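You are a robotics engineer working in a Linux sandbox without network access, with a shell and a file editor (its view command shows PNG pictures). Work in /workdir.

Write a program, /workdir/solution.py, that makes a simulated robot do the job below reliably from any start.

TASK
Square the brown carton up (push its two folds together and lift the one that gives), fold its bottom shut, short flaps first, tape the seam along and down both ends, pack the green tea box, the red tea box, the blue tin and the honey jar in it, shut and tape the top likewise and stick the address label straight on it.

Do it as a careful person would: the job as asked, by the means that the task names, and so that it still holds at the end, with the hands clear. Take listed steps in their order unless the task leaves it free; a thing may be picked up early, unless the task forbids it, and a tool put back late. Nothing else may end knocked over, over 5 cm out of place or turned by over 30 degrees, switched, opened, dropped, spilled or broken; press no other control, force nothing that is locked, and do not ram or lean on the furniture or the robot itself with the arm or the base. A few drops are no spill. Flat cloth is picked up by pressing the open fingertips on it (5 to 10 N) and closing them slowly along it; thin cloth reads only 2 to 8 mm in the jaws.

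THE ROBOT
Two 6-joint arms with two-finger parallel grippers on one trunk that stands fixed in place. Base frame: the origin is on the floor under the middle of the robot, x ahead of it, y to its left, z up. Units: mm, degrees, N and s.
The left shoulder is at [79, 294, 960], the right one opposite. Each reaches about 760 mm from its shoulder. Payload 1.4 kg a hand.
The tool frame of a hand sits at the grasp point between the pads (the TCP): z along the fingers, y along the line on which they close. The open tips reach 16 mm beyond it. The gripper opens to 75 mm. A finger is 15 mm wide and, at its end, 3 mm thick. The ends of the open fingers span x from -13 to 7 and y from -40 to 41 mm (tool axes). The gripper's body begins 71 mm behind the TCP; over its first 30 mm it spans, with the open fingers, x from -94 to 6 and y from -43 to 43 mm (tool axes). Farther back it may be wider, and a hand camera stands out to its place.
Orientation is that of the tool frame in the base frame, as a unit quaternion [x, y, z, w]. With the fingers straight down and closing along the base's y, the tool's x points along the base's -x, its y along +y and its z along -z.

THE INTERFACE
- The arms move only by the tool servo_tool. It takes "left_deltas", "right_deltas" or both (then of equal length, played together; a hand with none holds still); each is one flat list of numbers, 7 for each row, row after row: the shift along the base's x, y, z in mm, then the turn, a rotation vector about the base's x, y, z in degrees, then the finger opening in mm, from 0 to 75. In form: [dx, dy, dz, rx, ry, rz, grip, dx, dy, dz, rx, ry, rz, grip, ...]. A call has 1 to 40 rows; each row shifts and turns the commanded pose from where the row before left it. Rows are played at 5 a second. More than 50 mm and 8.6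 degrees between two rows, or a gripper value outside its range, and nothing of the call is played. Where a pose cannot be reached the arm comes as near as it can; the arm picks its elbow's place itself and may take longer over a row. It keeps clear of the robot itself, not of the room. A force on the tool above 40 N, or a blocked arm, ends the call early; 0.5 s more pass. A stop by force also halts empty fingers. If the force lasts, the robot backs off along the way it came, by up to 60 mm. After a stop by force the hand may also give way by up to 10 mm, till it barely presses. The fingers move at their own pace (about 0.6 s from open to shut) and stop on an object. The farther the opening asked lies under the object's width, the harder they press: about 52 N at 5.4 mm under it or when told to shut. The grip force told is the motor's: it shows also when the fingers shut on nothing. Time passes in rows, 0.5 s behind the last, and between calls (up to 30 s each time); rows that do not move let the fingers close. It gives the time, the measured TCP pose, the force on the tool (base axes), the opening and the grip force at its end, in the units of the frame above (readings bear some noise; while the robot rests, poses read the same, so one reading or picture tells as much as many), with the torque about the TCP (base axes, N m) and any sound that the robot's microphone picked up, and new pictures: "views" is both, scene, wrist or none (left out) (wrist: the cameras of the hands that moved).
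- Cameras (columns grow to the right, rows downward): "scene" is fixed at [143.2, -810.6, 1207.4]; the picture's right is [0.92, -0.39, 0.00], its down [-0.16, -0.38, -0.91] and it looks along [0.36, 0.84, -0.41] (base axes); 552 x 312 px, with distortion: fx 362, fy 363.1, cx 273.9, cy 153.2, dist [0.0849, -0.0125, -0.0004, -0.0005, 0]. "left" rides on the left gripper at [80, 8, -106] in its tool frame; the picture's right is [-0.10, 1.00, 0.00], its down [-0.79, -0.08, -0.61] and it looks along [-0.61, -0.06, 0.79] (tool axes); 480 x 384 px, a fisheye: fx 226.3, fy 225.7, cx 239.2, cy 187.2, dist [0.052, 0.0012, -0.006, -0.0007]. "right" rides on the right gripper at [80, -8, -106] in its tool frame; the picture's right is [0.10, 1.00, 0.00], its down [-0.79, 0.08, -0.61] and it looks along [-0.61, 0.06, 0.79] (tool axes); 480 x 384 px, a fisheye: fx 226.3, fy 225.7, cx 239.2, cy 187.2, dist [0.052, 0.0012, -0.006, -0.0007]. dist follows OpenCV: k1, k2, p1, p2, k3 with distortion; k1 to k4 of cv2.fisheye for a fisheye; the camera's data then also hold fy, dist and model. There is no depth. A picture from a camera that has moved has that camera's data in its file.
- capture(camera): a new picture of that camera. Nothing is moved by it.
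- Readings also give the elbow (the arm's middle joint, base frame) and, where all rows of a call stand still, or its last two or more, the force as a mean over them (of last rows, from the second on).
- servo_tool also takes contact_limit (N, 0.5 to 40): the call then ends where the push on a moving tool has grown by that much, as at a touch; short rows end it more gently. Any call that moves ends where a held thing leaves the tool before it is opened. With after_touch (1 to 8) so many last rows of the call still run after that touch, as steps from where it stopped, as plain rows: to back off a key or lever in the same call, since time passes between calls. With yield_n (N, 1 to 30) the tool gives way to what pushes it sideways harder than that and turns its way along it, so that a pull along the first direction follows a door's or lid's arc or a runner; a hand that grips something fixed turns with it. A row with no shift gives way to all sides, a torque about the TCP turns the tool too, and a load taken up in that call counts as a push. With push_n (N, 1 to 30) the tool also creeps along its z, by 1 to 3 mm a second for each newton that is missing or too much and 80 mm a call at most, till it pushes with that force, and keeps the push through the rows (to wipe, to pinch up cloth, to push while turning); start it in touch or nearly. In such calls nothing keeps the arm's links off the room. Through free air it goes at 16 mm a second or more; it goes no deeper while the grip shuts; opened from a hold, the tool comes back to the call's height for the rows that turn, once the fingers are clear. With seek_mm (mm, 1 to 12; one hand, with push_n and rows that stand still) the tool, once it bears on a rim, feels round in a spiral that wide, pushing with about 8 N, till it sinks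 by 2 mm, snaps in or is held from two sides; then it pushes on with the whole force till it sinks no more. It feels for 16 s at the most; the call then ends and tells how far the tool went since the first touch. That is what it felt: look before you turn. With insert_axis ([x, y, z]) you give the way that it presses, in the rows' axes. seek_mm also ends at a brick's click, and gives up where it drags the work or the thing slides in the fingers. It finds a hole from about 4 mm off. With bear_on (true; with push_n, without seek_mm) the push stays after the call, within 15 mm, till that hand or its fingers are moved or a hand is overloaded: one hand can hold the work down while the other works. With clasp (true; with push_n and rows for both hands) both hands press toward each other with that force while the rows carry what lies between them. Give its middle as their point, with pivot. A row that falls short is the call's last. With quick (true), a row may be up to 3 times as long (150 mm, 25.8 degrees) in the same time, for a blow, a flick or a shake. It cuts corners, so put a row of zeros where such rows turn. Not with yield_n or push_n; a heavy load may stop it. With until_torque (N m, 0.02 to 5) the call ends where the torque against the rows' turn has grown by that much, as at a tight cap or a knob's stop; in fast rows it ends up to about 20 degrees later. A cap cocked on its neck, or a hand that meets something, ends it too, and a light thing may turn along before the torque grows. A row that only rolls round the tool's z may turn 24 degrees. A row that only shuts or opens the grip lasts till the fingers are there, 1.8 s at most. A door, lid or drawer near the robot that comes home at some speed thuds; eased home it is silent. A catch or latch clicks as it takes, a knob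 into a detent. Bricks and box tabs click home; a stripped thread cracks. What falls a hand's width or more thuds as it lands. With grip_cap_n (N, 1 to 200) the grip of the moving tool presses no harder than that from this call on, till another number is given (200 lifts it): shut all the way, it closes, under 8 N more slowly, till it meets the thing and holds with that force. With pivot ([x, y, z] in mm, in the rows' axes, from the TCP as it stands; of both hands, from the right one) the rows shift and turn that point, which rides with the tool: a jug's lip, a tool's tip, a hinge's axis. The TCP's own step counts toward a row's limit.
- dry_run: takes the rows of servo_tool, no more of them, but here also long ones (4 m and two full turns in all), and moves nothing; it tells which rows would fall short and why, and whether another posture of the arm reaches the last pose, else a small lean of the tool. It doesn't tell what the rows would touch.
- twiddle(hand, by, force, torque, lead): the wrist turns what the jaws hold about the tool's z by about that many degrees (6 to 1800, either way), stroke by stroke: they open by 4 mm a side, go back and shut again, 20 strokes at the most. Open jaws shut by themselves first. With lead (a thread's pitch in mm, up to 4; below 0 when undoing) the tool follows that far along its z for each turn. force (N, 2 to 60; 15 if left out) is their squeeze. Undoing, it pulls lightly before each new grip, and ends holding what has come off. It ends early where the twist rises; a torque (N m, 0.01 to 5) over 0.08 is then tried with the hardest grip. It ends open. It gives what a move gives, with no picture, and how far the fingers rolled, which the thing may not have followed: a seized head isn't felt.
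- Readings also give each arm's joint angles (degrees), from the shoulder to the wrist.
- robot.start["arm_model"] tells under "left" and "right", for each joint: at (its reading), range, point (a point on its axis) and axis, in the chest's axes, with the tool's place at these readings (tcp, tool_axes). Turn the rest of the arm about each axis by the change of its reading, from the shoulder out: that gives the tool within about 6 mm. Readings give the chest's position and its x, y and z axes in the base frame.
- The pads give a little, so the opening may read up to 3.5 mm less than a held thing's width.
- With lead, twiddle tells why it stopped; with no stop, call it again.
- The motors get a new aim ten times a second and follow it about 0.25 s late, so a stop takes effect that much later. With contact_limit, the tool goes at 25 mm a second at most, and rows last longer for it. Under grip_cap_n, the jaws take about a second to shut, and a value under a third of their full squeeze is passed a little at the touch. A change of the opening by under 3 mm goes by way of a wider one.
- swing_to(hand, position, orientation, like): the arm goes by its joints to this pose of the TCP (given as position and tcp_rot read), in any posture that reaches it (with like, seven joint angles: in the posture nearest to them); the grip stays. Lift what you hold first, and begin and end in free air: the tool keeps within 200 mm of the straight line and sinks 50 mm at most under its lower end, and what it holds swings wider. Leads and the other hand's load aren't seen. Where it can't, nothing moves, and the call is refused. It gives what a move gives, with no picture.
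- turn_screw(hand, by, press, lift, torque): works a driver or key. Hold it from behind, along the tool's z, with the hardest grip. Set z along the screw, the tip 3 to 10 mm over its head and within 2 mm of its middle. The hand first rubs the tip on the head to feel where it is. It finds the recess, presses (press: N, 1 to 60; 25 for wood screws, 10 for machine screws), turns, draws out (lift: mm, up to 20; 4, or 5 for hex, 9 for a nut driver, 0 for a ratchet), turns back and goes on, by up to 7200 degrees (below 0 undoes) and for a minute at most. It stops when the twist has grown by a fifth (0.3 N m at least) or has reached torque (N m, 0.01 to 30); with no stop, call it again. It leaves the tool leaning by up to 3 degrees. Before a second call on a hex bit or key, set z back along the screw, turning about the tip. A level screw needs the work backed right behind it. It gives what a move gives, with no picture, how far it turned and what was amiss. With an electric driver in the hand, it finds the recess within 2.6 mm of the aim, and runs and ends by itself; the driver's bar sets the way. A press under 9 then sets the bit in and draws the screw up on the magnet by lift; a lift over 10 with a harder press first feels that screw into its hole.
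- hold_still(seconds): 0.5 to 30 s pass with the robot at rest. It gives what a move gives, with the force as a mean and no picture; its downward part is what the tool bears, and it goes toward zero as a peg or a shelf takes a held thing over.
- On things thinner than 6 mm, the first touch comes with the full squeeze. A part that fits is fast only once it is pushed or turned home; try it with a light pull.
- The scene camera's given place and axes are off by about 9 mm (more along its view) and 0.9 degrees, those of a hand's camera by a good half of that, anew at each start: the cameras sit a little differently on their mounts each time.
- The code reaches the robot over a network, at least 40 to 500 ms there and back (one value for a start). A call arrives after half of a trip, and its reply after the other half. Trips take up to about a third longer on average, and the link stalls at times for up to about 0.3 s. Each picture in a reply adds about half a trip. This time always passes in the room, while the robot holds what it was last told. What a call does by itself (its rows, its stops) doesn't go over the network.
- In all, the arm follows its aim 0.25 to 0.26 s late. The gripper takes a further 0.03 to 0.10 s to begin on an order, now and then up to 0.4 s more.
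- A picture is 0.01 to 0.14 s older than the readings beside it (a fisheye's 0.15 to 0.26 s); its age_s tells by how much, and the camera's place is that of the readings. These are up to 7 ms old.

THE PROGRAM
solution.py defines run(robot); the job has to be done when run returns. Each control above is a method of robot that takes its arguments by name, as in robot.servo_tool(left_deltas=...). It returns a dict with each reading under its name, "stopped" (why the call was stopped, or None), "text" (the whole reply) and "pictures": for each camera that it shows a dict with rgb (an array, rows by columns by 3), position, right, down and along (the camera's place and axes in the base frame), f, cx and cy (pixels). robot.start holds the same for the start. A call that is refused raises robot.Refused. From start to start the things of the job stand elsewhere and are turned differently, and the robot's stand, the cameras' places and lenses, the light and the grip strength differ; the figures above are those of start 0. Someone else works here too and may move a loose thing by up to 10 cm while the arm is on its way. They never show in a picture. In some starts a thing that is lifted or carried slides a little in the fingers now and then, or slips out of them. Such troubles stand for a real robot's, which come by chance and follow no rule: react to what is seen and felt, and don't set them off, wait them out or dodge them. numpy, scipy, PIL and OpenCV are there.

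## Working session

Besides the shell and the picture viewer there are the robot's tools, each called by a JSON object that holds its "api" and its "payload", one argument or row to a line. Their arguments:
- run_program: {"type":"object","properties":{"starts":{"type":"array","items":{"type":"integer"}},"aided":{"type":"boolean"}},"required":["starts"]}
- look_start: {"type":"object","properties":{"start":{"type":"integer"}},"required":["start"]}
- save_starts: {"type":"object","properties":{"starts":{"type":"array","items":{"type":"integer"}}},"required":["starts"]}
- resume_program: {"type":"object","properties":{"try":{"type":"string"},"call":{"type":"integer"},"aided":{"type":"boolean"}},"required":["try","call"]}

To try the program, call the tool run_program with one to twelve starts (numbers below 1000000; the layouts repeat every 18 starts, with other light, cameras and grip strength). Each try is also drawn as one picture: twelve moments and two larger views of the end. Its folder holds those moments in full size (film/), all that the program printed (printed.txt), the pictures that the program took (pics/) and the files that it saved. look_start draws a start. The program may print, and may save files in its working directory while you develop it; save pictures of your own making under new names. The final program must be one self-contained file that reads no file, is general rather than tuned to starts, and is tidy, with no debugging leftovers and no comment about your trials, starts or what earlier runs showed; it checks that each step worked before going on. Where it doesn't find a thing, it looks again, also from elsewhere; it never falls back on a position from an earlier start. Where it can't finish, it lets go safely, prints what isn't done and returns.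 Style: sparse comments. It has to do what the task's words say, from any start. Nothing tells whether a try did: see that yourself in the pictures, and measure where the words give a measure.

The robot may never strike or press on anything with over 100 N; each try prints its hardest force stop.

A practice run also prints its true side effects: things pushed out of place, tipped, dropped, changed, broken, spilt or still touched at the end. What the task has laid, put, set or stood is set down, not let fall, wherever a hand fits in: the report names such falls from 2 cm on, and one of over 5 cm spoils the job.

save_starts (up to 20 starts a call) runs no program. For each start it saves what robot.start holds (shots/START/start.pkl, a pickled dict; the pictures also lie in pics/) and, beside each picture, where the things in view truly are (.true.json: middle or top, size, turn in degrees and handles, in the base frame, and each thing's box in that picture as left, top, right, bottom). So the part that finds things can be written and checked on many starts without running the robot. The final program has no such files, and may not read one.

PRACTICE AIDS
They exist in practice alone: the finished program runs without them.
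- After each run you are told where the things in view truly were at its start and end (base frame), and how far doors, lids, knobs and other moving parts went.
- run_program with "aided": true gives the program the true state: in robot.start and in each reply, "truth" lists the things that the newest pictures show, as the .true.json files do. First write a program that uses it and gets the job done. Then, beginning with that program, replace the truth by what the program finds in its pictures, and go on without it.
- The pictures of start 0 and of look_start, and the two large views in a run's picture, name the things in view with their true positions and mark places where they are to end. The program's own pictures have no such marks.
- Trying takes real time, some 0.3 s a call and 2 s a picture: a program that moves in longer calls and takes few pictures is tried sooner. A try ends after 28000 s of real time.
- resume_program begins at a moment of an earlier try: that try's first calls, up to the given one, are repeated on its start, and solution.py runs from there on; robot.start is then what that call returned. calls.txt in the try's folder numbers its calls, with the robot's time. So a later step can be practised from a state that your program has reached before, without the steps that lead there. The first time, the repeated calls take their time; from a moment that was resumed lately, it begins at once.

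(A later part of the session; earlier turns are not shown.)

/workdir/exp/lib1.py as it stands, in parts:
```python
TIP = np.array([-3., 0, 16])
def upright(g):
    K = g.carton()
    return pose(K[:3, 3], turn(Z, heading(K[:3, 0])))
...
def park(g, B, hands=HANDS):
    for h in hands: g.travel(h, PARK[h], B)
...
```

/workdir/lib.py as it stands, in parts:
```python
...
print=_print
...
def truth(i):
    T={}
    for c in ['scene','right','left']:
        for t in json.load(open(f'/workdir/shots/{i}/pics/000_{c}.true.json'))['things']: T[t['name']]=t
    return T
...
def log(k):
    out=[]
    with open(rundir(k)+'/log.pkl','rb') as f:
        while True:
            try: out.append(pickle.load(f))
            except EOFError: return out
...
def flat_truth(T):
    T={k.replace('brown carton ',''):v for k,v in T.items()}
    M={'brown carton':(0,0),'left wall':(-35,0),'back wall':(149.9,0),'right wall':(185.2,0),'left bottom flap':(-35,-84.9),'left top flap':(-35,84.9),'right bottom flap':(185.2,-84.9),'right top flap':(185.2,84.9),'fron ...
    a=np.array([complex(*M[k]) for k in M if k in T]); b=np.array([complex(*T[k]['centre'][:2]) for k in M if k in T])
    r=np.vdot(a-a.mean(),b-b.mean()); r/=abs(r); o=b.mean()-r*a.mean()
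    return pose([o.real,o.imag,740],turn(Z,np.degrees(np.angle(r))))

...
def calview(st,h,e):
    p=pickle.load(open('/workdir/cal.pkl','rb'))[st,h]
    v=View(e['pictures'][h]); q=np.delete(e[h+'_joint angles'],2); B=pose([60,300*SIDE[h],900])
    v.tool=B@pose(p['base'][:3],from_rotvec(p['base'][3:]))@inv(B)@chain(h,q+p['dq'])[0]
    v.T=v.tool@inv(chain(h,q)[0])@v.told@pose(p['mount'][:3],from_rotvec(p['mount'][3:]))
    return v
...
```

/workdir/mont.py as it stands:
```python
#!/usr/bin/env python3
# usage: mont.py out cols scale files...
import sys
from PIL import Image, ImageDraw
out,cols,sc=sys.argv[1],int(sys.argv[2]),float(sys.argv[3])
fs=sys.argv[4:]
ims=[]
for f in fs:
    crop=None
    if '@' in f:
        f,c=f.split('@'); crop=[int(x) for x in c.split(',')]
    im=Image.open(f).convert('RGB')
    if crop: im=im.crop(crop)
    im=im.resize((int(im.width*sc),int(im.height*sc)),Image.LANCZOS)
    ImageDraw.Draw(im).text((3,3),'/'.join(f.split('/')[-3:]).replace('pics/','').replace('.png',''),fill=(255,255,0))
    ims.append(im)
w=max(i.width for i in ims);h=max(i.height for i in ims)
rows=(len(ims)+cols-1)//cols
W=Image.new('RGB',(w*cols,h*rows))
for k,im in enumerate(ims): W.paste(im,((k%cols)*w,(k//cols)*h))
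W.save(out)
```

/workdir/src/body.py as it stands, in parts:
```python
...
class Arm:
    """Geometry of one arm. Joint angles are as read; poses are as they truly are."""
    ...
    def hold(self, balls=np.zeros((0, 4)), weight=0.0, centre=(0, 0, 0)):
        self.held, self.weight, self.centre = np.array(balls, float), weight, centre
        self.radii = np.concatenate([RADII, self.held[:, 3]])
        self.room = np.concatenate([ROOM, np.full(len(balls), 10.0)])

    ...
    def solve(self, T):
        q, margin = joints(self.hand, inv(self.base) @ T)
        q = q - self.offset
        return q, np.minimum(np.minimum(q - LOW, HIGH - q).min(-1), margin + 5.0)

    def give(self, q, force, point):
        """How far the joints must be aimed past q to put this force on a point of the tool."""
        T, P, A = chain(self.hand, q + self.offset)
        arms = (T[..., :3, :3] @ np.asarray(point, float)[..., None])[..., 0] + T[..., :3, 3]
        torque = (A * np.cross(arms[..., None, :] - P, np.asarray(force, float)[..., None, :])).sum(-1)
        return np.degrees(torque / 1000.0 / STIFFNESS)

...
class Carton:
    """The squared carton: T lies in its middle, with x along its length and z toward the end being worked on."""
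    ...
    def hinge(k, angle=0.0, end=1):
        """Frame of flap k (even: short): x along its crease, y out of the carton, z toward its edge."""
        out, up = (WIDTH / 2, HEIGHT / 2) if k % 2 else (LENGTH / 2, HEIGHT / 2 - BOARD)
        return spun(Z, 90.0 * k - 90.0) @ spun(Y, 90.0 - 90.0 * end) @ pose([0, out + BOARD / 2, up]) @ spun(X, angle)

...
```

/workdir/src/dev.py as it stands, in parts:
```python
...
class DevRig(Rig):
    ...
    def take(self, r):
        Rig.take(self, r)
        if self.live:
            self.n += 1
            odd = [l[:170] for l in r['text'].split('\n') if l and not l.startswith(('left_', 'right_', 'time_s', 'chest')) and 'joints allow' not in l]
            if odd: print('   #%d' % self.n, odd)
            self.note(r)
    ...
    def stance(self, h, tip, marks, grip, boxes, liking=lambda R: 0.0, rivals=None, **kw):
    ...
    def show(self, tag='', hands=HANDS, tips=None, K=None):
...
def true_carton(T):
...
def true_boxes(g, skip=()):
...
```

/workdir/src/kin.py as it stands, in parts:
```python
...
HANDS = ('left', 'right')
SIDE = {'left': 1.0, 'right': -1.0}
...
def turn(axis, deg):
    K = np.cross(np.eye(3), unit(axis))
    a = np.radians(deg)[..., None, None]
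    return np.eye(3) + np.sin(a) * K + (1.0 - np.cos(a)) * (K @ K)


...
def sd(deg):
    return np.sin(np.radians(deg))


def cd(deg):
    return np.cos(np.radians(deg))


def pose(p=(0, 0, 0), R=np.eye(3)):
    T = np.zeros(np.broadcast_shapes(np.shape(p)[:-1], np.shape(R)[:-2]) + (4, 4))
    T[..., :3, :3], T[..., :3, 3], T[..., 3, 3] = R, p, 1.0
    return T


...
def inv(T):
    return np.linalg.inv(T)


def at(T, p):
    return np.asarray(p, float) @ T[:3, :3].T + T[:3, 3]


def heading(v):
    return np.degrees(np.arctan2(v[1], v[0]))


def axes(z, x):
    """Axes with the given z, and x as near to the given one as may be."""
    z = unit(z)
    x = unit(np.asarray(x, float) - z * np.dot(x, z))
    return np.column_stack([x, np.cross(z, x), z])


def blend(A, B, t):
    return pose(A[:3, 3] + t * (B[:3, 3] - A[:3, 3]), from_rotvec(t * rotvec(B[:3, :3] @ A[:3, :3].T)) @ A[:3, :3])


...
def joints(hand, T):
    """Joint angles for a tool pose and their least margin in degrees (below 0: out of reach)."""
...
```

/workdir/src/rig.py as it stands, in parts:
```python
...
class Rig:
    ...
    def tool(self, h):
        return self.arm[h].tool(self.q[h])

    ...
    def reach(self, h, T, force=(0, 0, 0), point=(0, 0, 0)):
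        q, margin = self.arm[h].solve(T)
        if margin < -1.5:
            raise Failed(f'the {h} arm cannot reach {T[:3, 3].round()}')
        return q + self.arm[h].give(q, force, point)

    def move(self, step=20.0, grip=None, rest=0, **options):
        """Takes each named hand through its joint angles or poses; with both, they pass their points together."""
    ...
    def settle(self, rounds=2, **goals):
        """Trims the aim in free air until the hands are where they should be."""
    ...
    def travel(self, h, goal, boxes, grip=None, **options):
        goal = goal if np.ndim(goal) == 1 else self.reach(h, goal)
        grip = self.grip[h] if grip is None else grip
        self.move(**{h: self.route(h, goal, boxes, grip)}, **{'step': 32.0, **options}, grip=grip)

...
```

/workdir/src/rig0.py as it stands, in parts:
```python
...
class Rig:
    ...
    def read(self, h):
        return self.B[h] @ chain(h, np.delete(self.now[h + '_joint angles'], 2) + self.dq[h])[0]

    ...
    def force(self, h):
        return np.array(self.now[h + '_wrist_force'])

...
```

```bash
cd /workdir && ./last
```

```text
runs/038_start1 04:58:18
right [4.16, 0.19] [0.1 0.1 -1 ] [0.2 -0.1 -1 ] [0.4 -0.9 0.2]
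#78 t214 deep | r [86 -8 -13] F[-1 2 3] | C [404 -193 866] y-61 up-90 lb100 rb146 rw89
#79 t218 | C [405 -193 866] y-61 up-90 lb90 lw88 rb88
left 0.1 [0 -0.9 -0.4] [0.1 -0.7 -0.7] [-0.1 0.7 -0.8]
right 0.0 [0.5 0.4 -0.8] [0.5 0.4 -0.8] [-0.4 0.9 0.1]
#84 t231 | l [1 89 111] F[3 -1 1] | r [0 -88 111] F[-1 0 -2] | C [405 -193 866] y-61 up-90 lb90 lw88 rb88
#85 t233 8 3.6 3.6 | C [404 -192 866] y-60 up-90 bb7 fb9 lb90 lw88 rb88
#86 t234 20 3.2 2.8 | C [405 -191 866] y-60 up-90 bb10 bt2 fb15 lb90 lw87 rb88
#87 t236 32 4.2 3.5 | C [405 -191 866] y-60 up-90 bb12 fb27 lb90 lw87 rb88
#88 t237 44 6.0 4.6 | C [401 -193 866] y-60 up-90 bb15 bt-2 fb43 ft3 lb90 lw87 rb88
#89 t238 56 8.1 4.5 | C [395 -197 866] y-60 up-90 bb14 bt-2 fb61 ft9 lb89 lw87 rb88
#90 t240 68 9.0 2.9 | C [392 -198 866] y-60 up-90 bb15 bt-2 fb74 ft11 lb89 lw88 rb88
#91 t241 80 9.0 1.3 | C [344 -236 866] y-44 up-90 bb4 bt-2 fb59 lb90 lw88 rb88
#92 t243 90 1.7 1.3 | C [344 -237 866] y-43 up-90 fb65 lb90 lw88 rb88
#95 t258 | l [450 -168 978] F[-6 4 -2] | r [362 -217 977] F[-1 1 -2] | C [345 -236 866] y-43 up-90 fb38 lb89 lw87 rb88
```

```bash
cd /workdir && ls runs/038_start1/film; python - <<'E'
from lib import *
L=log(38)
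cal=pickle.load(open('cal.pkl','rb'))
for e in L:
    if 84<=e['n']<=91:
        T={t['name'].replace('brown carton ',''):t for t in e['truth']}
        K=true_carton(T); K=pose(K[:3,3],turn(Z,heading(K[:3,0])))
        s=str(e['n'])
        for h in HANDS:
            a=Arm(h); a.__dict__.update(e['arms'][h]); q=np.delete(e[h+'_joint angles'],2)
            J=np.array([a.give(q,f,[-3,0,16]) for f in np.eye(3)]).T
            F=np.linalg.lstsq(J,e['aim'][h]-q,rcond=None)[0]
            s+=' | %s F%s'%(at(inv(K)@a.tool(q),[-3,0,16]),K[:3,:3].T@F)
        print(s)
E
```

```text
00_163s.png
01_174s.png
02_189s.png
03_189s.png
04_200s.png
05_214s.png
06_229s.png
07_241s.png
08_244s.png
09_244s.png
10_258s.png
11_258s.png
84 | [  0.7  88.9 111.5] F[-0.8 -0.1 -0.1] | [  0.5 -88.4 110.5] F[-0.   0.   0.1]
85 | [ -0.8  70.3 109.1] F[-0.4 -2.8 -1.2] | [  1.4 -69.3 111.4] F[0.  2.8 0.1]
86 | [  0.5  66.9 108.5] F[-0.1 -3.8 -1.7] | [  0.7 -62.1 109.8] F[-0.1  4.  -2.1]
87 | [  2.1  63.9 104.5] F[-0.4 -5.2 -2.8] | [  0.6 -49.5 105.5] F[-0.2  4.1 -2.7]
88 | [ 2.9 62.9 98.9] F[-0.5 -6.5 -4.8] | [  0.8 -35.9  95.2] F[-0.1  3.2 -2.8]
89 | [ 3.2 64.9 87.3] F[-0.5 -7.4 -6.5] | [  1.  -23.9  81.2] F[-0.2  3.3 -3. ]
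90 | [-1.  69.7 66. ] F[-0.5 -6.9 -7. ] | [  0.3 -18.2  69.1] F[-0.7  3.8 -2.9]
91 | [-11.3  94.1   4.7] F[-1.4 -0.7 -0.6] | [ 8.7 56.3 65. ] F[-0.3 -0.1 -0.7]
```

```bash
cd /workdir && python - <<'E'
from lib import *
L=log(38)
for e in L:
    if e['n'] in (84,89):
        T={t['name'].replace('brown carton ',''):t for t in e['truth']}
        K=true_carton(T); K=pose(K[:3,3],turn(Z,heading(K[:3,0])))
        for k,t in T.items():
            if 'bottom' in k or 'wall' in k: print(e['n'],k,t['now'],at(inv(K),t['pivot']),at(inv(K),t['centre']),t.get('size'))
E
./mont.py v/a.png 2 1 runs/038_start1/film/06_229s.png runs/038_start1/film/07_241s.png
```

```text
84 back bottom flap -1.4 [ 1.9 77.  50.8] [ 2.4 77.9 88.8] None
84 front bottom flap -1.4 [ -2.3 -76.8  50.8] [ -2.8 -77.7  88.8] None
84 back wall 91.6 [112.   74.6  -0.2] [ 1.9 77.  -0.2] None
84 left bottom flap 89.5 [-111.7   -0.1   46.8] [-74.1  -0.6  47.8] None
84 right bottom flap 88.2 [112.2  -0.2  46.8] [73.8  0.8 47.8] None
84 left wall 88.4 [-108.3   75.    -0.2] [-111.7   -0.1   -0.2] None
84 right wall 88.4 [108.  -74.8  -0.2] [112.2  -0.2  -0.2] None
89 back bottom flap 14.4 [ 3.1 76.6 51. ] [ 3.5 67.2 88. ] None
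89 front bottom flap 61.0 [ -3.6 -77.1  50. ] [ -3.2 -44.   69. ] None
89 left bottom flap 89.4 [-111.5    0.2   47. ] [-73.5  -1.8  47. ] None
89 right bottom flap 88.1 [112.4  -0.3  47. ] [73.9  0.8 48. ] None
89 back wall 92.6 [113.6  74.9   0. ] [ 3.1 76.6  0. ] None
89 left wall 87.4 [-107.2   74.7    0. ] [-111.5    0.2    0. ] None
89 right wall 87.4 [106.7 -75.2   0. ] [111.5   0.2   0. ] None
```

View /workdir/v/a.png

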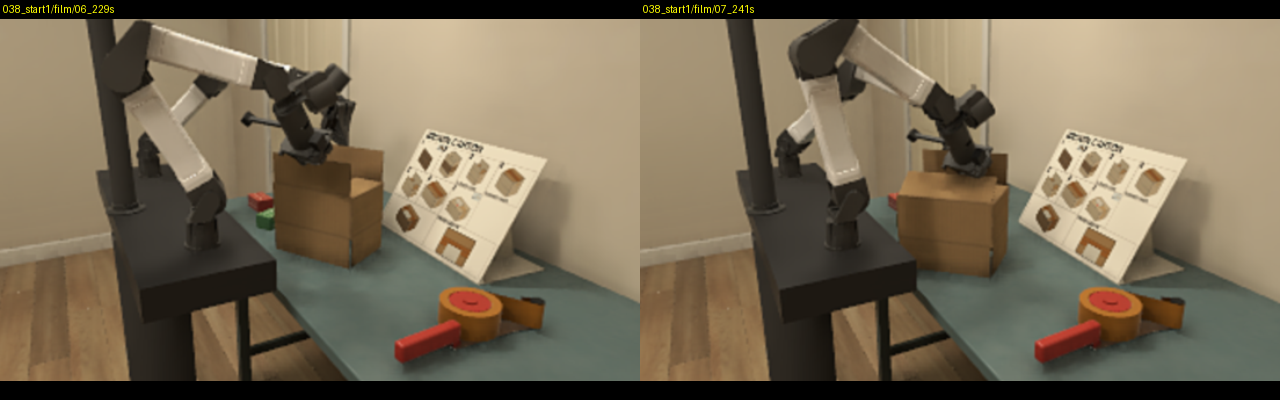

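```bash
cd /workdir
cat >> exp/lib1.py <<'E'
def pinches(s):
    return np.array([axes([-s*sd(f), 0, -cd(f)], c*np.cross(Y, [-s*sd(f), 0, -cd(f)])) for f in range(0, 115, 5) for c in (1, -1)])
def twist(g, B, h, k, near, top=76):
    K = upright(g); C = Carton(K, near)
    s = np.sign(C.hinge(k)[0, 0]) * -SIDE[h]
    def fr(a): return K @ C.hinge(k, a) @ pose([s*102, 0, 63])
    def boxes(a): return [b for i, b in enumerate(C.boxes()) if i != 3*k + 1]
    A = np.linspace(0, top, 5)
    cost, G = g.stance(h, [0,0,0], [(fr(a), -5*Z, boxes(a)) for a in A], 4, B, choices=pinches(s)); G = G()
    print(h, round(cost, 2), G[:3, 2], G[:3, 0])
    g.travel(h, fr(0) @ G @ pose([0, 0, -45]), B + C.boxes(), 36); g.settle(**{h: g.aim[h]})
    g.move(10, **{h: fr(0) @ G}); g.move(grip=0, rest=3, **{h: g.aim[h]}); g.show('grip %.1f' % g.now[h + '_opening'], [h], K=K)
    g.move(8, **{h: [g.reach(h, fr(a) @ G, -5*Z) for a in np.linspace(0, top + 2, 12)]}, views='scene'); g.take(g.robot.hold_still(seconds=8)); g.show('', [h], K=K)
    g.move(8, **{h: [g.reach(h, fr(a) @ G, -F*Z) for a, F in zip(np.linspace(top, .6*top, 4), (5, 3, 1.5, 0))]})
    g.move(grip=24, rest=1, **{h: g.aim[h]}); g.move(10, **{h: fr(.6*top) @ G @ pose([0, 0, -45])}); g.show('', [])
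def clamp(g, B, h, near, u, F=12, liking=lambda R: 0):
    K = upright(g); C = Carton(K, near)
    def fr(a, off=0): return K @ pose([u, 0, 50.75 + 60*cd(a) + 3.5 + off])
    def op(a): return 2*(76.75 - 60*sd(a))
    A = np.linspace(min(near[1], near[3]), 90, 5)
    ch = np.array([turn(Y, f) @ axes(-Z, c*X) for f in range(-60, 61, 5) for c in (1, -1)])
    cost, G = g.stance(h, TIP, [(fr(a), -F*Z, C.boxes([90, a, 90, a])) for a in A], 50, B, liking, choices=ch); G = G()
    print(h, round(cost, 2), G[:3, 2], G[:3, 0])
    g.travel(h, fr(A[0], 35) @ G, B + C.boxes(), min(75, op(A[0]))); g.settle(**{h: fr(A[0], 10) @ G})
    for a, f in zip(A, np.linspace(2, F, 5)): g.move(10, grip=min(75, op(a)), **{h: g.reach(h, fr(a) @ G, -f*Z, TIP)}); g.show('', [h], K=K)
E
cat > exp/g2.py <<'E'

@guarded
def run(robot):
    g = DevRig(robot, 1, (38, 79))
    B = true_boxes(g)
    park(g, B + Carton(upright(g), [90,0,90,0]).boxes(), ['right'])
    twist(g, B, 'left', 3, [90,0,90,0])
    twist(g, B, 'left', 1, [90,0,90,46])
    clamp(g, B, 'left', [90,44,90,44], -60, 12, lambda R: 1 - R[:, 0, 2])
E
./mk exp/lib1.py exp/g2.py; python fake.py 1 38 79; cat exp/e3.py | head -40
```

```text
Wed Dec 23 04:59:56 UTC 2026
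left 0.08 [-1 0 -0.3] [0.3 0 -1 ]
left 0.18 [1 0 -0.1] [-0.1 0 -1 ]
 why left 0:carton2=-0.9
left 11.38 [0.5 0 -0.9] [-0.9 0 -0.5]
EXC Failed('the left arm cannot reach [370 -132 1011]') [('run', 655), ('clamp', 645), ('travel', 399), ('reach', 314)]

GRIP = pose([-48, -17.5, 0], axes([sd(20), 0, -cd(20)], X))           # tool in gun frame
ROLLER = np.array([141.5, -50.5, 0])
def run(robot):
    g = Rig(robot, 10, (16, 8))
    h = 'right'
    c = g.truth['brown carton']
    C = pose([c['centre'][0], c['centre'][1], 740], turn(Z, c['yaw']))
    def gun(u, w, down, F=(0,0,0), v=0):
        R = axes(-Y, -Z) @ turn(Z, -down)
        G = C @ pose([u, v, w], R) @ pose(-ROLLER)
        p = at(G, ROLLER); W = np.array([0,0,4.0])
        return g.loaded(h, G @ GRIP, C[:3,:3]@F + W, p, np.cross(at(G, [15,-5,0])-p, W)/1000)
    def rp(): print('   roller', at(inv(C) @ g.read(h) @ inv(GRIP), ROLLER), g.now['right_moment'])
    g.move(right=gun(230, 50, -25), step=10); g.show('', [h]); rp()
    g.move(right=gun(230, 24, -25, [0,0,-12]), step=10); g.show('', [h]); rp()
    for u in (200, 170, 140):
        g.move(right=gun(u, 24, -25, [0,0,-12]), step=5, views='scene' if u==140 else 'none'); g.show(u, [h]); rp()
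    g.move(right=[gun(140, 60, -25), gun(200, 60, 25)], step=10); g.show('', [h]); rp()
    g.move(right=gun(200, 24, 25, [0,0,-8]), step=10); g.show('', [h]); rp()
    for u in (170, 140, 110):
        g.move(right=gun(u, 24, 25, [0,0,-8]), step=5, views='scene' if u==110 else 'none'); g.show(u, [h]); rp()
    g.move(left=g.cmd['left'], right=gun(110, 60, 25), step=10, views='both'); g.show('', [h]); rp(); print([k for k in g.truth if 'flap' not in k]); print(g.truth['red tape gun'])
```

```bash
cd /workdir && python - <<'E'
s=open('exp/lib1.py').read()
s=s.replace("def twist(g, B, h, k, near, top=76):\n    K = upright(g); C = Carton(K, near)","def twist(g, B, h, k, near, top=76, K1=None):\n    K = upright(g); C = Carton(K, near)")
s=s.replace("    g.move(8, **{h: [g.reach(h, fr(a) @ G, -5*Z) for a in np.linspace(0, top + 2, 12)]}","""    if K1 is not None:
        D = inv(K) @ fr(0) @ G
        g.move(8, **{h: [g.reach(h, pose([0,0,8]) @ blend(K, K1, t) @ D, Z) for t in (0,.5,1)] + [K1 @ D]}); K = K1; g.show('shifted', [h], K=K)
        if hasattr(g.robot, 'fake'): g.carton = lambda: K1
    g.move(8, **{h: [g.reach(h, fr(a) @ G, -5*Z) for a in np.linspace(0, top + 2, 12)]}""")
s=s.replace("(fr(a), -F*Z, C.boxes([90, a, 90, a])) for a in A], 50","(fr(a, 3), -F*Z, C.boxes([90, a, 90, a])) for a in A], 70").replace("fr(A[0], 35)","fr(A[0], 25)")
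open('exp/lib1.py','w').write(s)
E
sed -i "s/twist(g, B, 'left', 3, \[90,0,90,0\])/twist(g, B, 'left', 3, [90,0,90,0], K1=pose([380,-150,866], turn(Z,-50)))/; s/-60, 12/-70, 12/" exp/g2.py
./mk exp/lib1.py exp/g2.py; python fake.py 1 38 79
```

```text
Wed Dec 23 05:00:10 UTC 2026
left 0.08 [-1 0 -0.3] [0.3 0 -1 ]
left 0.51 [1 0 -0.2] [-0.2 0 -1 ]
left 0.2 [0.8 0 -0.6] [-0.6 0 -0.8]
```

```bash
cd /workdir && cat >> exp/lib1.py <<'E'
GRIP = pose([-48, -17.5, 0], axes([sd(20), 0, -cd(20)], X))
ROLLER = np.array([141.5, -50.5, 0])
GUN = np.array([(x, -17.5, 0, 20) for x in (-135, -100, -65)] + [(36 + 30*cd(a), 8 + 30*sd(a), 0, 30) for a in range(0, 360, 60)] + [(110, -25, 0, 26)], float)
def fetch(g, B):
    t = g.truth['red tape gun']; T = pose([*t['centre'][:2], 769], turn(Z, t['yaw'])) @ GRIP
    g.travel('right', pose([0,0,60]) @ T, B, 60); g.settle(right=pose([0,0,20]) @ T); g.settle(right=T)
    g.move(grip=0, rest=4, right=g.aim['right'])
    g.arm['right'].hold(np.column_stack([at(inv(GRIP), GUN[:, :3]), GUN[:, 3]]), 4.0, at(inv(GRIP), [15, -5, 0]))
    g.move(10, right=pose([0,0,90]) @ T); g.show('gun %.1f' % g.now['right_opening'], ['right'])
def gunpose(K, u, w, down): return K @ pose([u, 0, w], axes(-Y, -Z) @ turn(Z, -down)) @ pose(-ROLLER) @ GRIP
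RT = at(inv(GRIP), ROLLER)
E
cat >> exp/g2.py <<'E'
    fetch(g, true_boxes(g, ['red tape gun']) + Carton(upright(g), [90]*4).boxes())
    K = upright(g)
    g.travel('right', gunpose(K, 160, 0, -5), true_boxes(g, ['red tape gun']) + Carton(K, [90]*4).boxes(), step=20, views='both')
    g.settle(right=gunpose(K, 145, 0, -5)); g.show('', tips=dict(right=RT), K=K)
E
./mk exp/lib1.py exp/g2.py; python fake.py 1 38 79
```

```text
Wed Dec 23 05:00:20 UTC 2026
left 0.08 [-1 0 -0.3] [0.3 0 -1 ]
left 0.51 [1 0 -0.2] [-0.2 0 -1 ]
left 0.2 [0.8 0 -0.6] [-0.6 0 -0.8]
EXC Failed('the right arm cannot reach [378 -661 829]') [('run', 671), ('fetch', 656), ('travel', 399), ('reach', 314)]
```

```bash
cd /workdir && python - <<'E'
from lib import *
Ls=pickle.load(open('layouts.pkl','rb'))
for i in range(18):
    t=Ls[i].get('red tape gun')
    if not t: print(i,None); continue
    G=pose([*t['centre'][:2],769],turn(Z,t['yaw'])); s=''
    for c in (1,-1):
      for b in (-20,0,20,40):
        q,m=joints('right',G@pose([-48,-17.5,0],axes([sd(b),0,-cd(b)],c*X))); s+=' %4d(%4d)'%(m,q[5])
      s+=' |'
    print(i,np.array(t['centre'][:2]),t['yaw'],s)
E
```

```text
0 [ 519. -450.] 27.0   -14( 132)   -6( 124)   -1( 119)    0( 118) |  -17( -40)   29( -46)   53( -50)   54( -51) |
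1 [ 425. -641.] 3.0   -13( 131)   -6( 124)   -1( 119)    0( 118) |  -30( -41)   24( -47)   49( -51)   54( -52) |
2 None
3 None
4 None
5 [ 468. -466.] 10.0   -27( 145)  -20( 138)  -15( 133)  -15( 133) |    8( -29)   39( -34)   66( -37)   52( -37) |
6 None
7 None
8 None
9 None
10 [ 368. -616.] 10.0    -3( 121)    5( 112)   12( 105)   16( 101) |   18( -50)   38( -57)   53( -62)   50( -66) |
11 None
12 None
13 None
14 [ 495. -593.] 16.0    -9( 127)   -2( 120)    2( 115)    3( 114) |  -49( -45)   -7( -51)   41( -55)   53( -56) |
15 None
16 None
17 None
```

```bash
cd /workdir && python - <<'E'
s=open('exp/lib1.py').read()
s=s.replace("turn(Z, t['yaw'])) @ GRIP\n","turn(Z, t['yaw'])) @ GRIP\n    while g.arm['right'].solve(T)[0][5] > 113: T = pose(T[:3, 3], turn(Z, 1) @ T[:3, :3])\n")
open('exp/lib1.py','w').write(s)
E
./mk exp/lib1.py exp/g2.py; python fake.py 1 38 79
```

```text
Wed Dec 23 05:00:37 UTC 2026
left 0.08 [-1 0 -0.3] [0.3 0 -1 ]
left 0.51 [1 0 -0.2] [-0.2 0 -1 ]
left 0.2 [0.8 0 -0.6] [-0.6 0 -0.8]
```

{"api": "resume_program", "payload": {
  "try": "runs/038_start1",
  "call": 79,
  "aided": true
}}

```text
start 1: the program ran to its end; ended at 297 s after 31 calls; force stops 0; side effects: parcel back bottom is still touched; parcel front bottom is still touched; picture: runs/039_start1/film.png
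truly, at the start (base frame, mm): brown carton middle [440.0, -215.0, 742.0], turned -95.0 degrees; green tea box middle [342.0, 27.0, 760.0], turned -152.0 degrees; brown carton inside top [395.0, -211.0, 818.0], turned -95.0 degrees; red tea box middle [365.0, 185.0, 760.0], turned -87.0 degrees; blue tin middle [459.0, 51.0, 760.0], turned 12.0 degrees; honey jar middle [484.0, 183.0, 760.0], turned 153.0 degrees; address label middle [583.0, 72.0, 815.0], turned -76.0 degrees; brown carton left bottom flap middle [358.0, -173.0, 748.0], turned to 0.0 degrees (shut 90.0, open 0.0); brown carton front bottom flap middle [351.0, -208.0, 742.0], turned to 0.0 degrees (shut 90.0, open 0.0); brown carton left wall middle [443.0, -180.0, 748.0], turned to 2.0 degrees (shut 90.0, open 0.0); brown carton back bottom flap middle [339.0, -357.0, 751.0], turned to 0.0 degrees (shut 90.0, open 0.0); brown carton left top flap middle [527.0, -187.0, 748.0], turned to 0.0 degrees (shut 90.0, open 0.0); brown carton back wall middle [428.0, -364.0, 751.0], turned to 178.0 degrees (shut 90.0, open 0.0); brown carton right bottom flap middle [340.0, -393.0, 744.0], turned to -0.0 degrees (shut 90.0, open 0.0); brown carton right wall middle [425.0, -400.0, 744.0], turned to 2.0 degrees (shut 90.0, open 0.0); brown carton back top flap middle [516.0, -372.0, 751.0], turned to 0.0 degrees (shut 90.0, open 0.0)
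truly, at the end (base frame, mm): brown carton middle [320.0, -200.0, 866.0], turned -50.0 degrees; green tea box middle [342.0, 27.0, 760.0], turned -152.0 degrees; brown carton inside top [379.0, -150.0, 911.0], turned -50.0 degrees; red tea box middle [365.0, 185.0, 760.0], turned -87.0 degrees; blue tin middle [459.0, 51.0, 760.0], turned 12.0 degrees; honey jar middle [484.0, 183.0, 760.0], turned 153.0 degrees; address label middle [583.0, 72.0, 815.0], turned -76.0 degrees; brown carton left bottom flap middle [332.0, -97.0, 914.0], turned to 89.5 degrees (shut 90.0, open 0.0); brown carton front bottom flap middle [348.0, -176.0, 929.0], turned to 72.0 degrees (shut 90.0, open 0.0); brown carton left wall middle [309.0, -67.0, 866.0], turned to 87.7 degrees (shut 90.0, open 0.0); brown carton back bottom flap middle [413.0, -129.0, 929.0], turned to 72.4 degrees (shut 90.0, open 0.0); brown carton back wall middle [441.0, -106.0, 866.0], turned to 92.3 degrees (shut 90.0, open 0.0); brown carton right bottom flap middle [429.0, -208.0, 914.0], turned to 89.2 degrees (shut 90.0, open 0.0); brown carton left top flap middle [309.0, -67.0, 782.0], turned to -0.0 degrees (shut 90.0, open 0.0); brown carton front top flap middle [320.0, -199.0, 778.0], turned to 0.6 degrees (shut 90.0, open 0.0); brown carton back top flap middle [441.0, -106.0, 778.0], turned to 0.8 degrees (shut 90.0, open 0.0)
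truly, parts that move: brown carton left bottom flap turns from 90 (shut) to 0 (open) degrees: 0 at the start, 0 to 100 on the way, 89.5 at the end; brown carton front bottom flap turns from 90 (shut) to 0 (open) degrees: 0 at the start, -1.4 to 87.1 on the way, 72 at the end; brown carton left wall turns from 90 (shut) to 0 (open) degrees: 2 at the start, 2 to 89.5 on the way, 87.7 at the end; brown carton back bottom flap turns from 90 (shut) to 0 (open) degrees: 0 at the start, -1.4 to 86.9 on the way, 72.4 at the end; brown carton left top flap turns from 90 (shut) to 0 (open) degrees: 0 at the start, 0 to 0 on the way, -0 at the end; brown carton back wall turns from 90 (shut) to 0 (open) degrees: 178 at the start, 90.5 to 178 on the way, 92.3 at the end; brown carton right bottom flap turns from 90 (shut) to 0 (open) degrees: -0 at the start, -0 to 145.6 on the way, 89.2 at the end; brown carton right wall turns from 90 (shut) to 0 (open) degrees: 2 at the start, 2 to 89.5 on the way, 87.4 at the end
```

```bash
cd /workdir && ./last; ./pv 3 1 '*'
```

```text
runs/039_start1 05:03:33
left 0.08 [-1 0 -0.3] [0.3 0 -1 ]
#85 t231 grip 2.5 | l [-84 -78 113] F[-1 0 -0] | C [403 -194 866] y-60 up-90 lb90 lw88 rb88
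#86 t234 shifted | l [-85 -80 113] F[1 -0 1] | C [379 -153 866] y-51 up-90 lb89 lw88 rb88
#88 t249 | l [-85 -17 60] F[-1 -1 5] | C [380 -150 866] y-50 up90 fb78 lb89 lw88 rb88
#91 t255 | C [380 -150 866] y-50 up90 fb45 lb89 lw88 rb88
left 0.51 [1 0 -0.2] [-0.2 0 -1 ]
#96 t262 grip 2.5 | l [-86 77 110] F[-1 0 0] | C [380 -150 866] y-50 up90 fb45 lb89 lw87 rb88
#98 t277 | l [-86 15 61] F[0 2 7] | C [380 -150 866] y-50 up90 bb77 fb45 lb89 lw87 rb89
#101 t283 | C [380 -150 866] y-50 up90 bb45 fb45 lb89 lw88 rb88
left 0.2 [0.8 0 -0.6] [-0.6 0 -0.8]
#106 t290 | l [-72 -0 100] F[0 -1 2] | C [380 -150 866] y-50 up90 bb45 fb48 lb89 lw88 rb89
#107 t292 | l [-73 1 88] F[-2 2 4] | C [380 -150 866] y-50 up90 bb58 fb60 lb89 lw88 rb89
#108 t293 | l [-75 0 75] F[1 0 7] | C [380 -150 866] y-50 up90 bb71 fb72 lb89 lw87 rb89
#109 t295 | l [-76 1 60] F[-1 -0 9] | C [380 -150 866] y-50 up90 bb87 fb87 lb90 lw87 rb90
 #110 ['stops so far: 1', 'stopped in row 4 (left hand): the arm was blocked (hand on something outside); the commanded pose is now the measured one']
EXC Failed('a move was cut short') [('run', 671), ('clamp', 650), ('move', 337), ('play', 354)]
```

View /workdir/v/a.png

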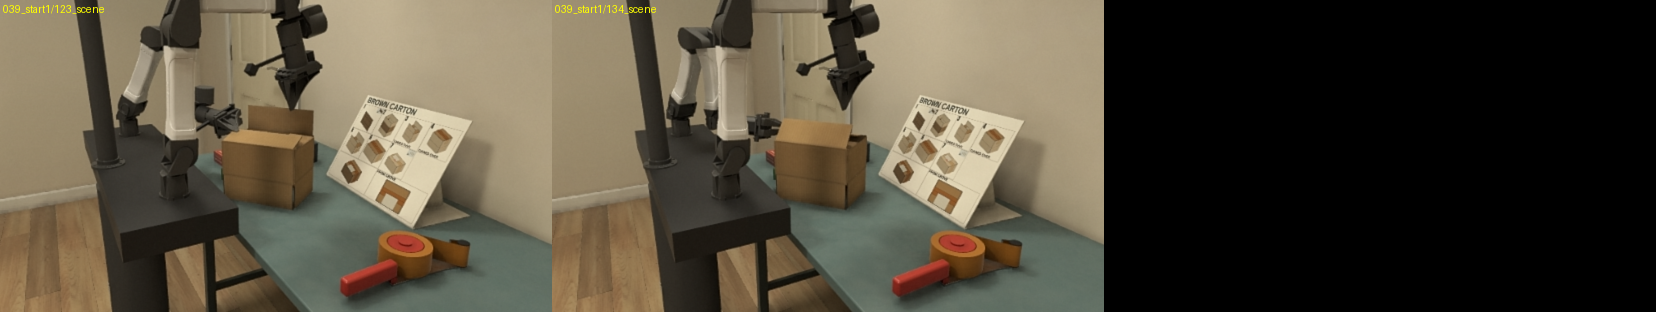

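```bash
cd /workdir
cat > exp/g2.py <<'E'

@guarded
def run(robot):
    g = DevRig(robot, 1, (39, 109)); K = upright(g)
    B = true_boxes(g, ['red tape gun']) + Carton(K, [90]*4).boxes()
    print((g.arm['left'].tool(g.aim['left']) - g.tool('left'))[:3,3], g.aim['left'] - g.q['left'])
    g.move(grip=18, rest=2, left=g.aim['left']); g.show('', K=K)
    fetch(g, B)
    def sh(t=''): g.show(t, ['right'], tips=dict(right=RT), K=K)
    def P(u, w, d, F=(0,0)): return g.reach('right', gunpose(K, u, w, d), K[:3,:3] @ [F[0], 0, F[1]], RT)
    g.travel('right', P(160, 0, -5), B, step=20)
    g.settle(right=P(145, 0, -5)); sh()
    g.move(6, right=[P(126, 0, -5), P(125.5, 0, -5, (-4, 0))], views='both'); sh('wall')
    g.move(6, right=[P(125.5, 54, -5, (-4, 0))], views='both'); sh('up')
    g.move(6, right=[P(113.5 + 12*cd(a), 54 + 12*sd(a), -5 - a*.35, (-4*cd(a), -7*sd(a))) for a in (30, 60, 90)]); sh('corner')
    g.move(6, right=[P(50, 66, -40, (0, -7))], views='both'); sh('top')
    print([k for k in g.truth if 'flap' not in k])
E
./mk exp/lib1.py exp/g2.py; python fake.py 1 39 109
```

```text
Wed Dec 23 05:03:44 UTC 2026
[-27.6 37.2 -61.2] [-0.1 3.2 2.6 8.3 -0.8 -0 ]
['brown carton', 'green tea box', 'inside', 'red tea box', 'blue tin', 'honey jar', 'address label', 'left wall', 'back wall', 'right wall', 'red tape gun', 'la
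```

{"api": "resume_program", "payload": {
  "try": "runs/039_start1",
  "call": 109,
  "aided": true
}}

```text
start 1: the program ran to its end; ended at 336 s after 17 calls; force stops 0; side effects: parcel back bottom is still touched; parcel front bottom is still touched; tape gun is still touched; picture: runs/040_start1/film.png
truly, at the start (base frame, mm): brown carton middle [440.0, -215.0, 742.0], turned -95.0 degrees; green tea box middle [342.0, 27.0, 760.0], turned -152.0 degrees; brown carton inside top [395.0, -211.0, 818.0], turned -95.0 degrees; red tea box middle [365.0, 185.0, 760.0], turned -87.0 degrees; blue tin middle [459.0, 51.0, 760.0], turned 12.0 degrees; honey jar middle [484.0, 183.0, 760.0], turned 153.0 degrees; address label middle [583.0, 72.0, 815.0], turned -76.0 degrees; brown carton left bottom flap middle [358.0, -173.0, 748.0], turned to 0.0 degrees (shut 90.0, open 0.0); brown carton front bottom flap middle [351.0, -208.0, 742.0], turned to 0.0 degrees (shut 90.0, open 0.0); brown carton left wall middle [443.0, -180.0, 748.0], turned to 2.0 degrees (shut 90.0, open 0.0); brown carton back bottom flap middle [339.0, -357.0, 751.0], turned to 0.0 degrees (shut 90.0, open 0.0); brown carton left top flap middle [527.0, -187.0, 748.0], turned to 0.0 degrees (shut 90.0, open 0.0); brown carton back wall middle [428.0, -364.0, 751.0], turned to 178.0 degrees (shut 90.0, open 0.0); brown carton right bottom flap middle [340.0, -393.0, 744.0], turned to -0.0 degrees (shut 90.0, open 0.0); brown carton right wall middle [425.0, -400.0, 744.0], turned to 2.0 degrees (shut 90.0, open 0.0); brown carton back top flap middle [516.0, -372.0, 751.0], turned to 0.0 degrees (shut 90.0, open 0.0)
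truly, at the end (base frame, mm): brown carton middle [274.0, -155.0, 866.0], turned -59.0 degrees; green tea box middle [336.0, 38.0, 760.0], turned -154.0 degrees; brown carton inside top [339.0, -115.0, 911.0], turned -59.0 degrees; red tea box middle [365.0, 185.0, 760.0], turned -87.0 degrees; blue tin middle [459.0, 51.0, 760.0], turned 12.0 degrees; honey jar middle [484.0, 183.0, 760.0], turned 153.0 degrees; address label middle [583.0, 72.0, 815.0], turned -76.0 degrees; brown carton left bottom flap middle [301.0, -56.0, 913.0], turned to 90.1 degrees (shut 90.0, open 0.0); brown carton front bottom flap middle [306.0, -135.0, 917.0], turned to 90.3 degrees (shut 90.0, open 0.0); brown carton back bottom flap middle [376.0, -101.0, 917.0], turned to 90.3 degrees (shut 90.0, open 0.0); red tape gun middle [368.0, -190.0, 1033.0], turned -67.0 degrees; brown carton left wall middle [283.0, -23.0, 866.0], turned to 87.4 degrees (shut 90.0, open 0.0); brown carton back wall middle [408.0, -81.0, 866.0], turned to 92.6 degrees (shut 90.0, open 0.0); brown carton right bottom flap middle [381.0, -180.0, 913.0], turned to 90.0 degrees (shut 90.0, open 0.0); brown carton left top flap middle [283.0, -23.0, 781.0], turned to 0.1 degrees (shut 90.0, open 0.0); brown carton right wall middle [400.0, -214.0, 866.0], turned to 87.4 degrees (shut 90.0, open 0.0)
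truly, parts that move: brown carton left bottom flap turns from 90 (shut) to 0 (open) degrees: 0 at the start, 0 to 90.1 on the way, 90.1 at the end; brown carton front bottom flap turns from 90 (shut) to 0 (open) degrees: 0 at the start, -1.4 to 90.3 on the way, 90.3 at the end; brown carton left wall turns from 90 (shut) to 0 (open) degrees: 2 at the start, 2 to 88.4 on the way, 87.4 at the end; brown carton back bottom flap turns from 90 (shut) to 0 (open) degrees: 0 at the start, -1.4 to 90.3 on the way, 90.3 at the end; brown carton left top flap turns from 90 (shut) to 0 (open) degrees: 0 at the start, 0 to 0.1 on the way, 0.1 at the end; brown carton back wall turns from 90 (shut) to 0 (open) degrees: 178 at the start, 91.6 to 178 on the way, 92.6 at the end; brown carton right bottom flap turns from 90 (shut) to 0 (open) degrees: -0 at the start, -0 to 90 on the way, 90 at the end; brown carton right wall turns from 90 (shut) to 0 (open) degrees: 2 at the start, 2 to 88.4 on the way, 87.4 at the end
```

```bash
cd /workdir && ./last; ./pv 4 .8 '*right' '*scene@100,30,500,312'
```

```text
runs/040_start1 05:07:15
[-27.6 37.2 -61.2] [-0.1 3.2 2.6 8.3 -0.8 -0 ]
#110 t296 | l [-81 2 56] F[0 -1 8] | r [111 -99 162] F[0 -0 -1] | C [380 -153 866] y-50 up-90 bb90 fb90 lb90 lw87 rb90
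#118 t312 gun 21.8 | r [382 -659 841] F[2 -4 -6] | C [380 -153 866] y-50 up-90 bb90 fb90 lb90 lw87 rb90
#122 t322 | r [143 1 0] F[-1 -0 -4] | C [380 -153 866] y-50 up-90 bb90 fb90 lb90 lw87 rb90
#123 t325 wall | r [116 -2 -2] F[4 -4 -2] | C [378 -150 869] y-50 up-89 bb90 fb90 lb90 lw87 rb90
#124 t328 up | r [107 -6 50] F[0 -3 -6] | C [374 -144 875] y-50 up-85 bb90 fb90 lb90 lw87 rb90
#125 t333 corner | r [109 -55 16] F[4 -2 -1] | C [358 -143 866] y-57 up-90 bb90 fb90 lb90 lw87 rb90
#126 t336 top | r [70 -57 31] F[5 -3 -1] | C [341 -118 866] y-59 up-90 bb90 fb90 lb90 lw87 rb90
['brown carton', 'green tea box', 'inside', 'red tea box', 'blue tin', 'honey jar', 'address label', 'left wall', 'back wall', 'right wall', 'red tape gun', 'label feeder', 'carton leaflet']
```

View /workdir/v/a.png

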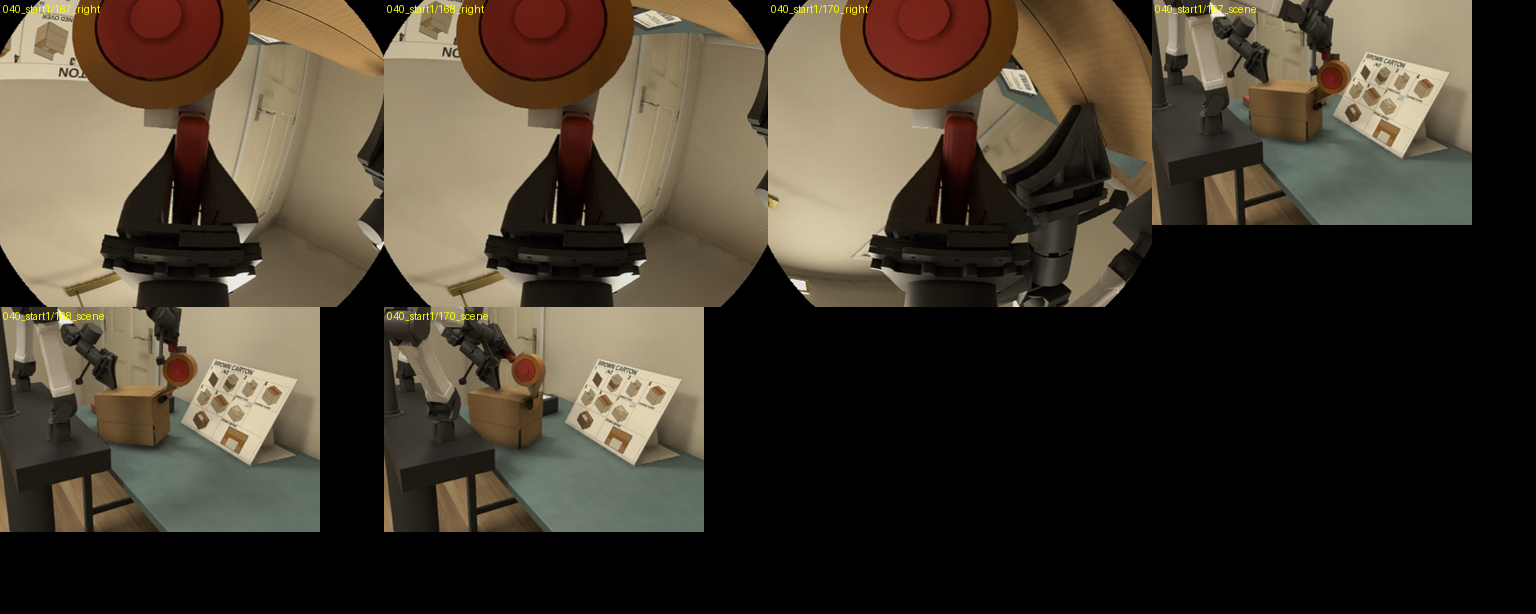

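```bash
cd /workdir && ./pv 3 3 '*scene@200,80,370,230'; python - <<'E'
from PIL import Image
im=Image.open('/workdir/runs/040_start1/film.png'); print(im.size)
a=im.crop((150,650,450,900)).resize((750,625),Image.LANCZOS); b=Image.open('/workdir/v/a.png')
W=Image.new('RGB',(b.width,b.height+625)); W.paste(b,(0,0)); W.paste(a,(0,b.height))
import glob
c=Image.open(sorted(glob.glob('/workdir/shots/0/pics/000_scene.png'))[0]).crop((340,195,490,312)).resize((750,585),Image.LANCZOS); W.paste(c,(760,b.height))
W.save('/workdir/v/a.png')
E
```

```text
(1280, 1000)
```

View /workdir/v/a.png

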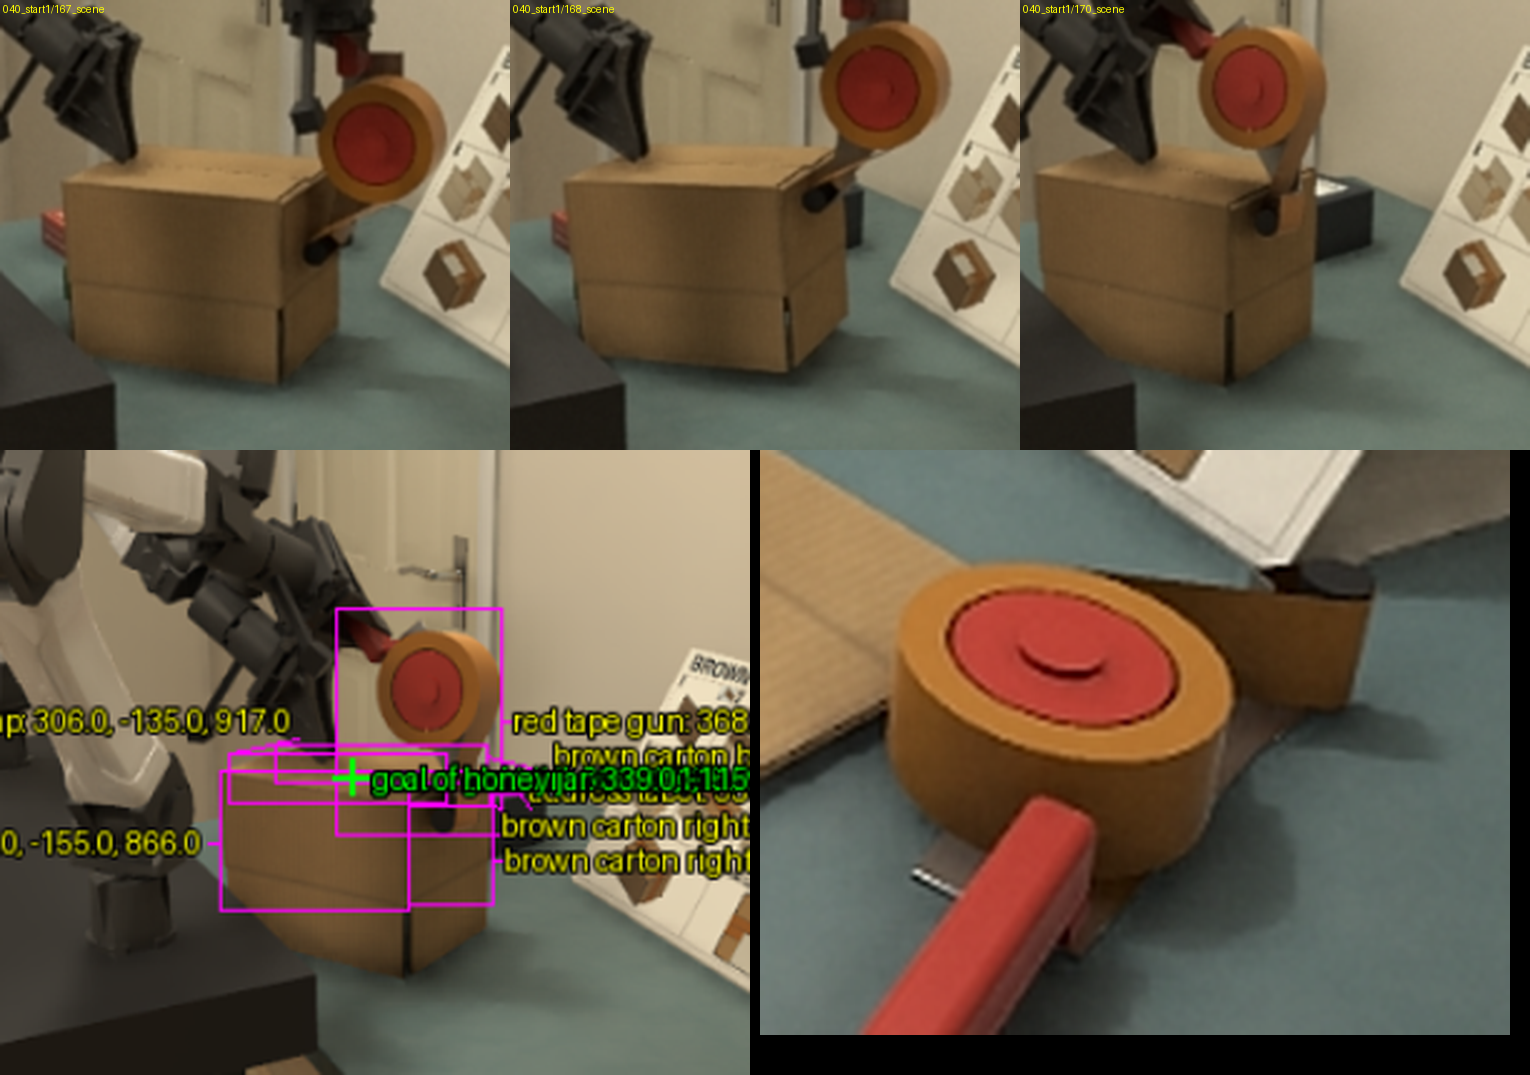

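```bash
cd /workdir && cat > exp/g2.py <<'E'

@guarded
def run(robot):
    g = DevRig(robot, 1, (40, 122)); K = upright(g)
    def sh(t=''): g.show(t, ['right'], tips=dict(right=RT), K=K)
    def P(u, w, d, F=(0,0)): return g.reach('right', gunpose(K, u, w, d), K[:3,:3] @ [F[0], 0, F[1]], RT)
    g.move(15, right=[P(145, 90, -5), P(100, 90, -45)])
    g.settle(right=P(100, 85, -45)); sh(); print(g.truth['red tape gun'], at(g.tool('right') @ inv(GRIP), [0,0,0]))
    g.move(8, right=[P(100, 66, -45), P(100, 66, -45, (0, -9))], rest=5, views='scene'); sh('top')
    g.move(5, right=[P(60, 66, -40, (0, -9)), P(20, 66, -25, (0, -9))], views='scene'); sh('rolled')
    g.move(8, right=[P(20, 66, -25), P(20, 100, -25)], left=g.aim['left'], views='both'); sh('lifted')
E
./mk exp/lib1.py exp/g2.py; python fake.py 1 40 122
```

```text
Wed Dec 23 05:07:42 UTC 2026
{'name': 'red tape gun', 'centre': [495.0, -294.0, 1008.0], 'size': [307.0, 125.0, 58.0], 'yaw': -55.0, 'tilt': 90, 'foot_top_z': [849.0, 1167.0], 'handles': [[
```

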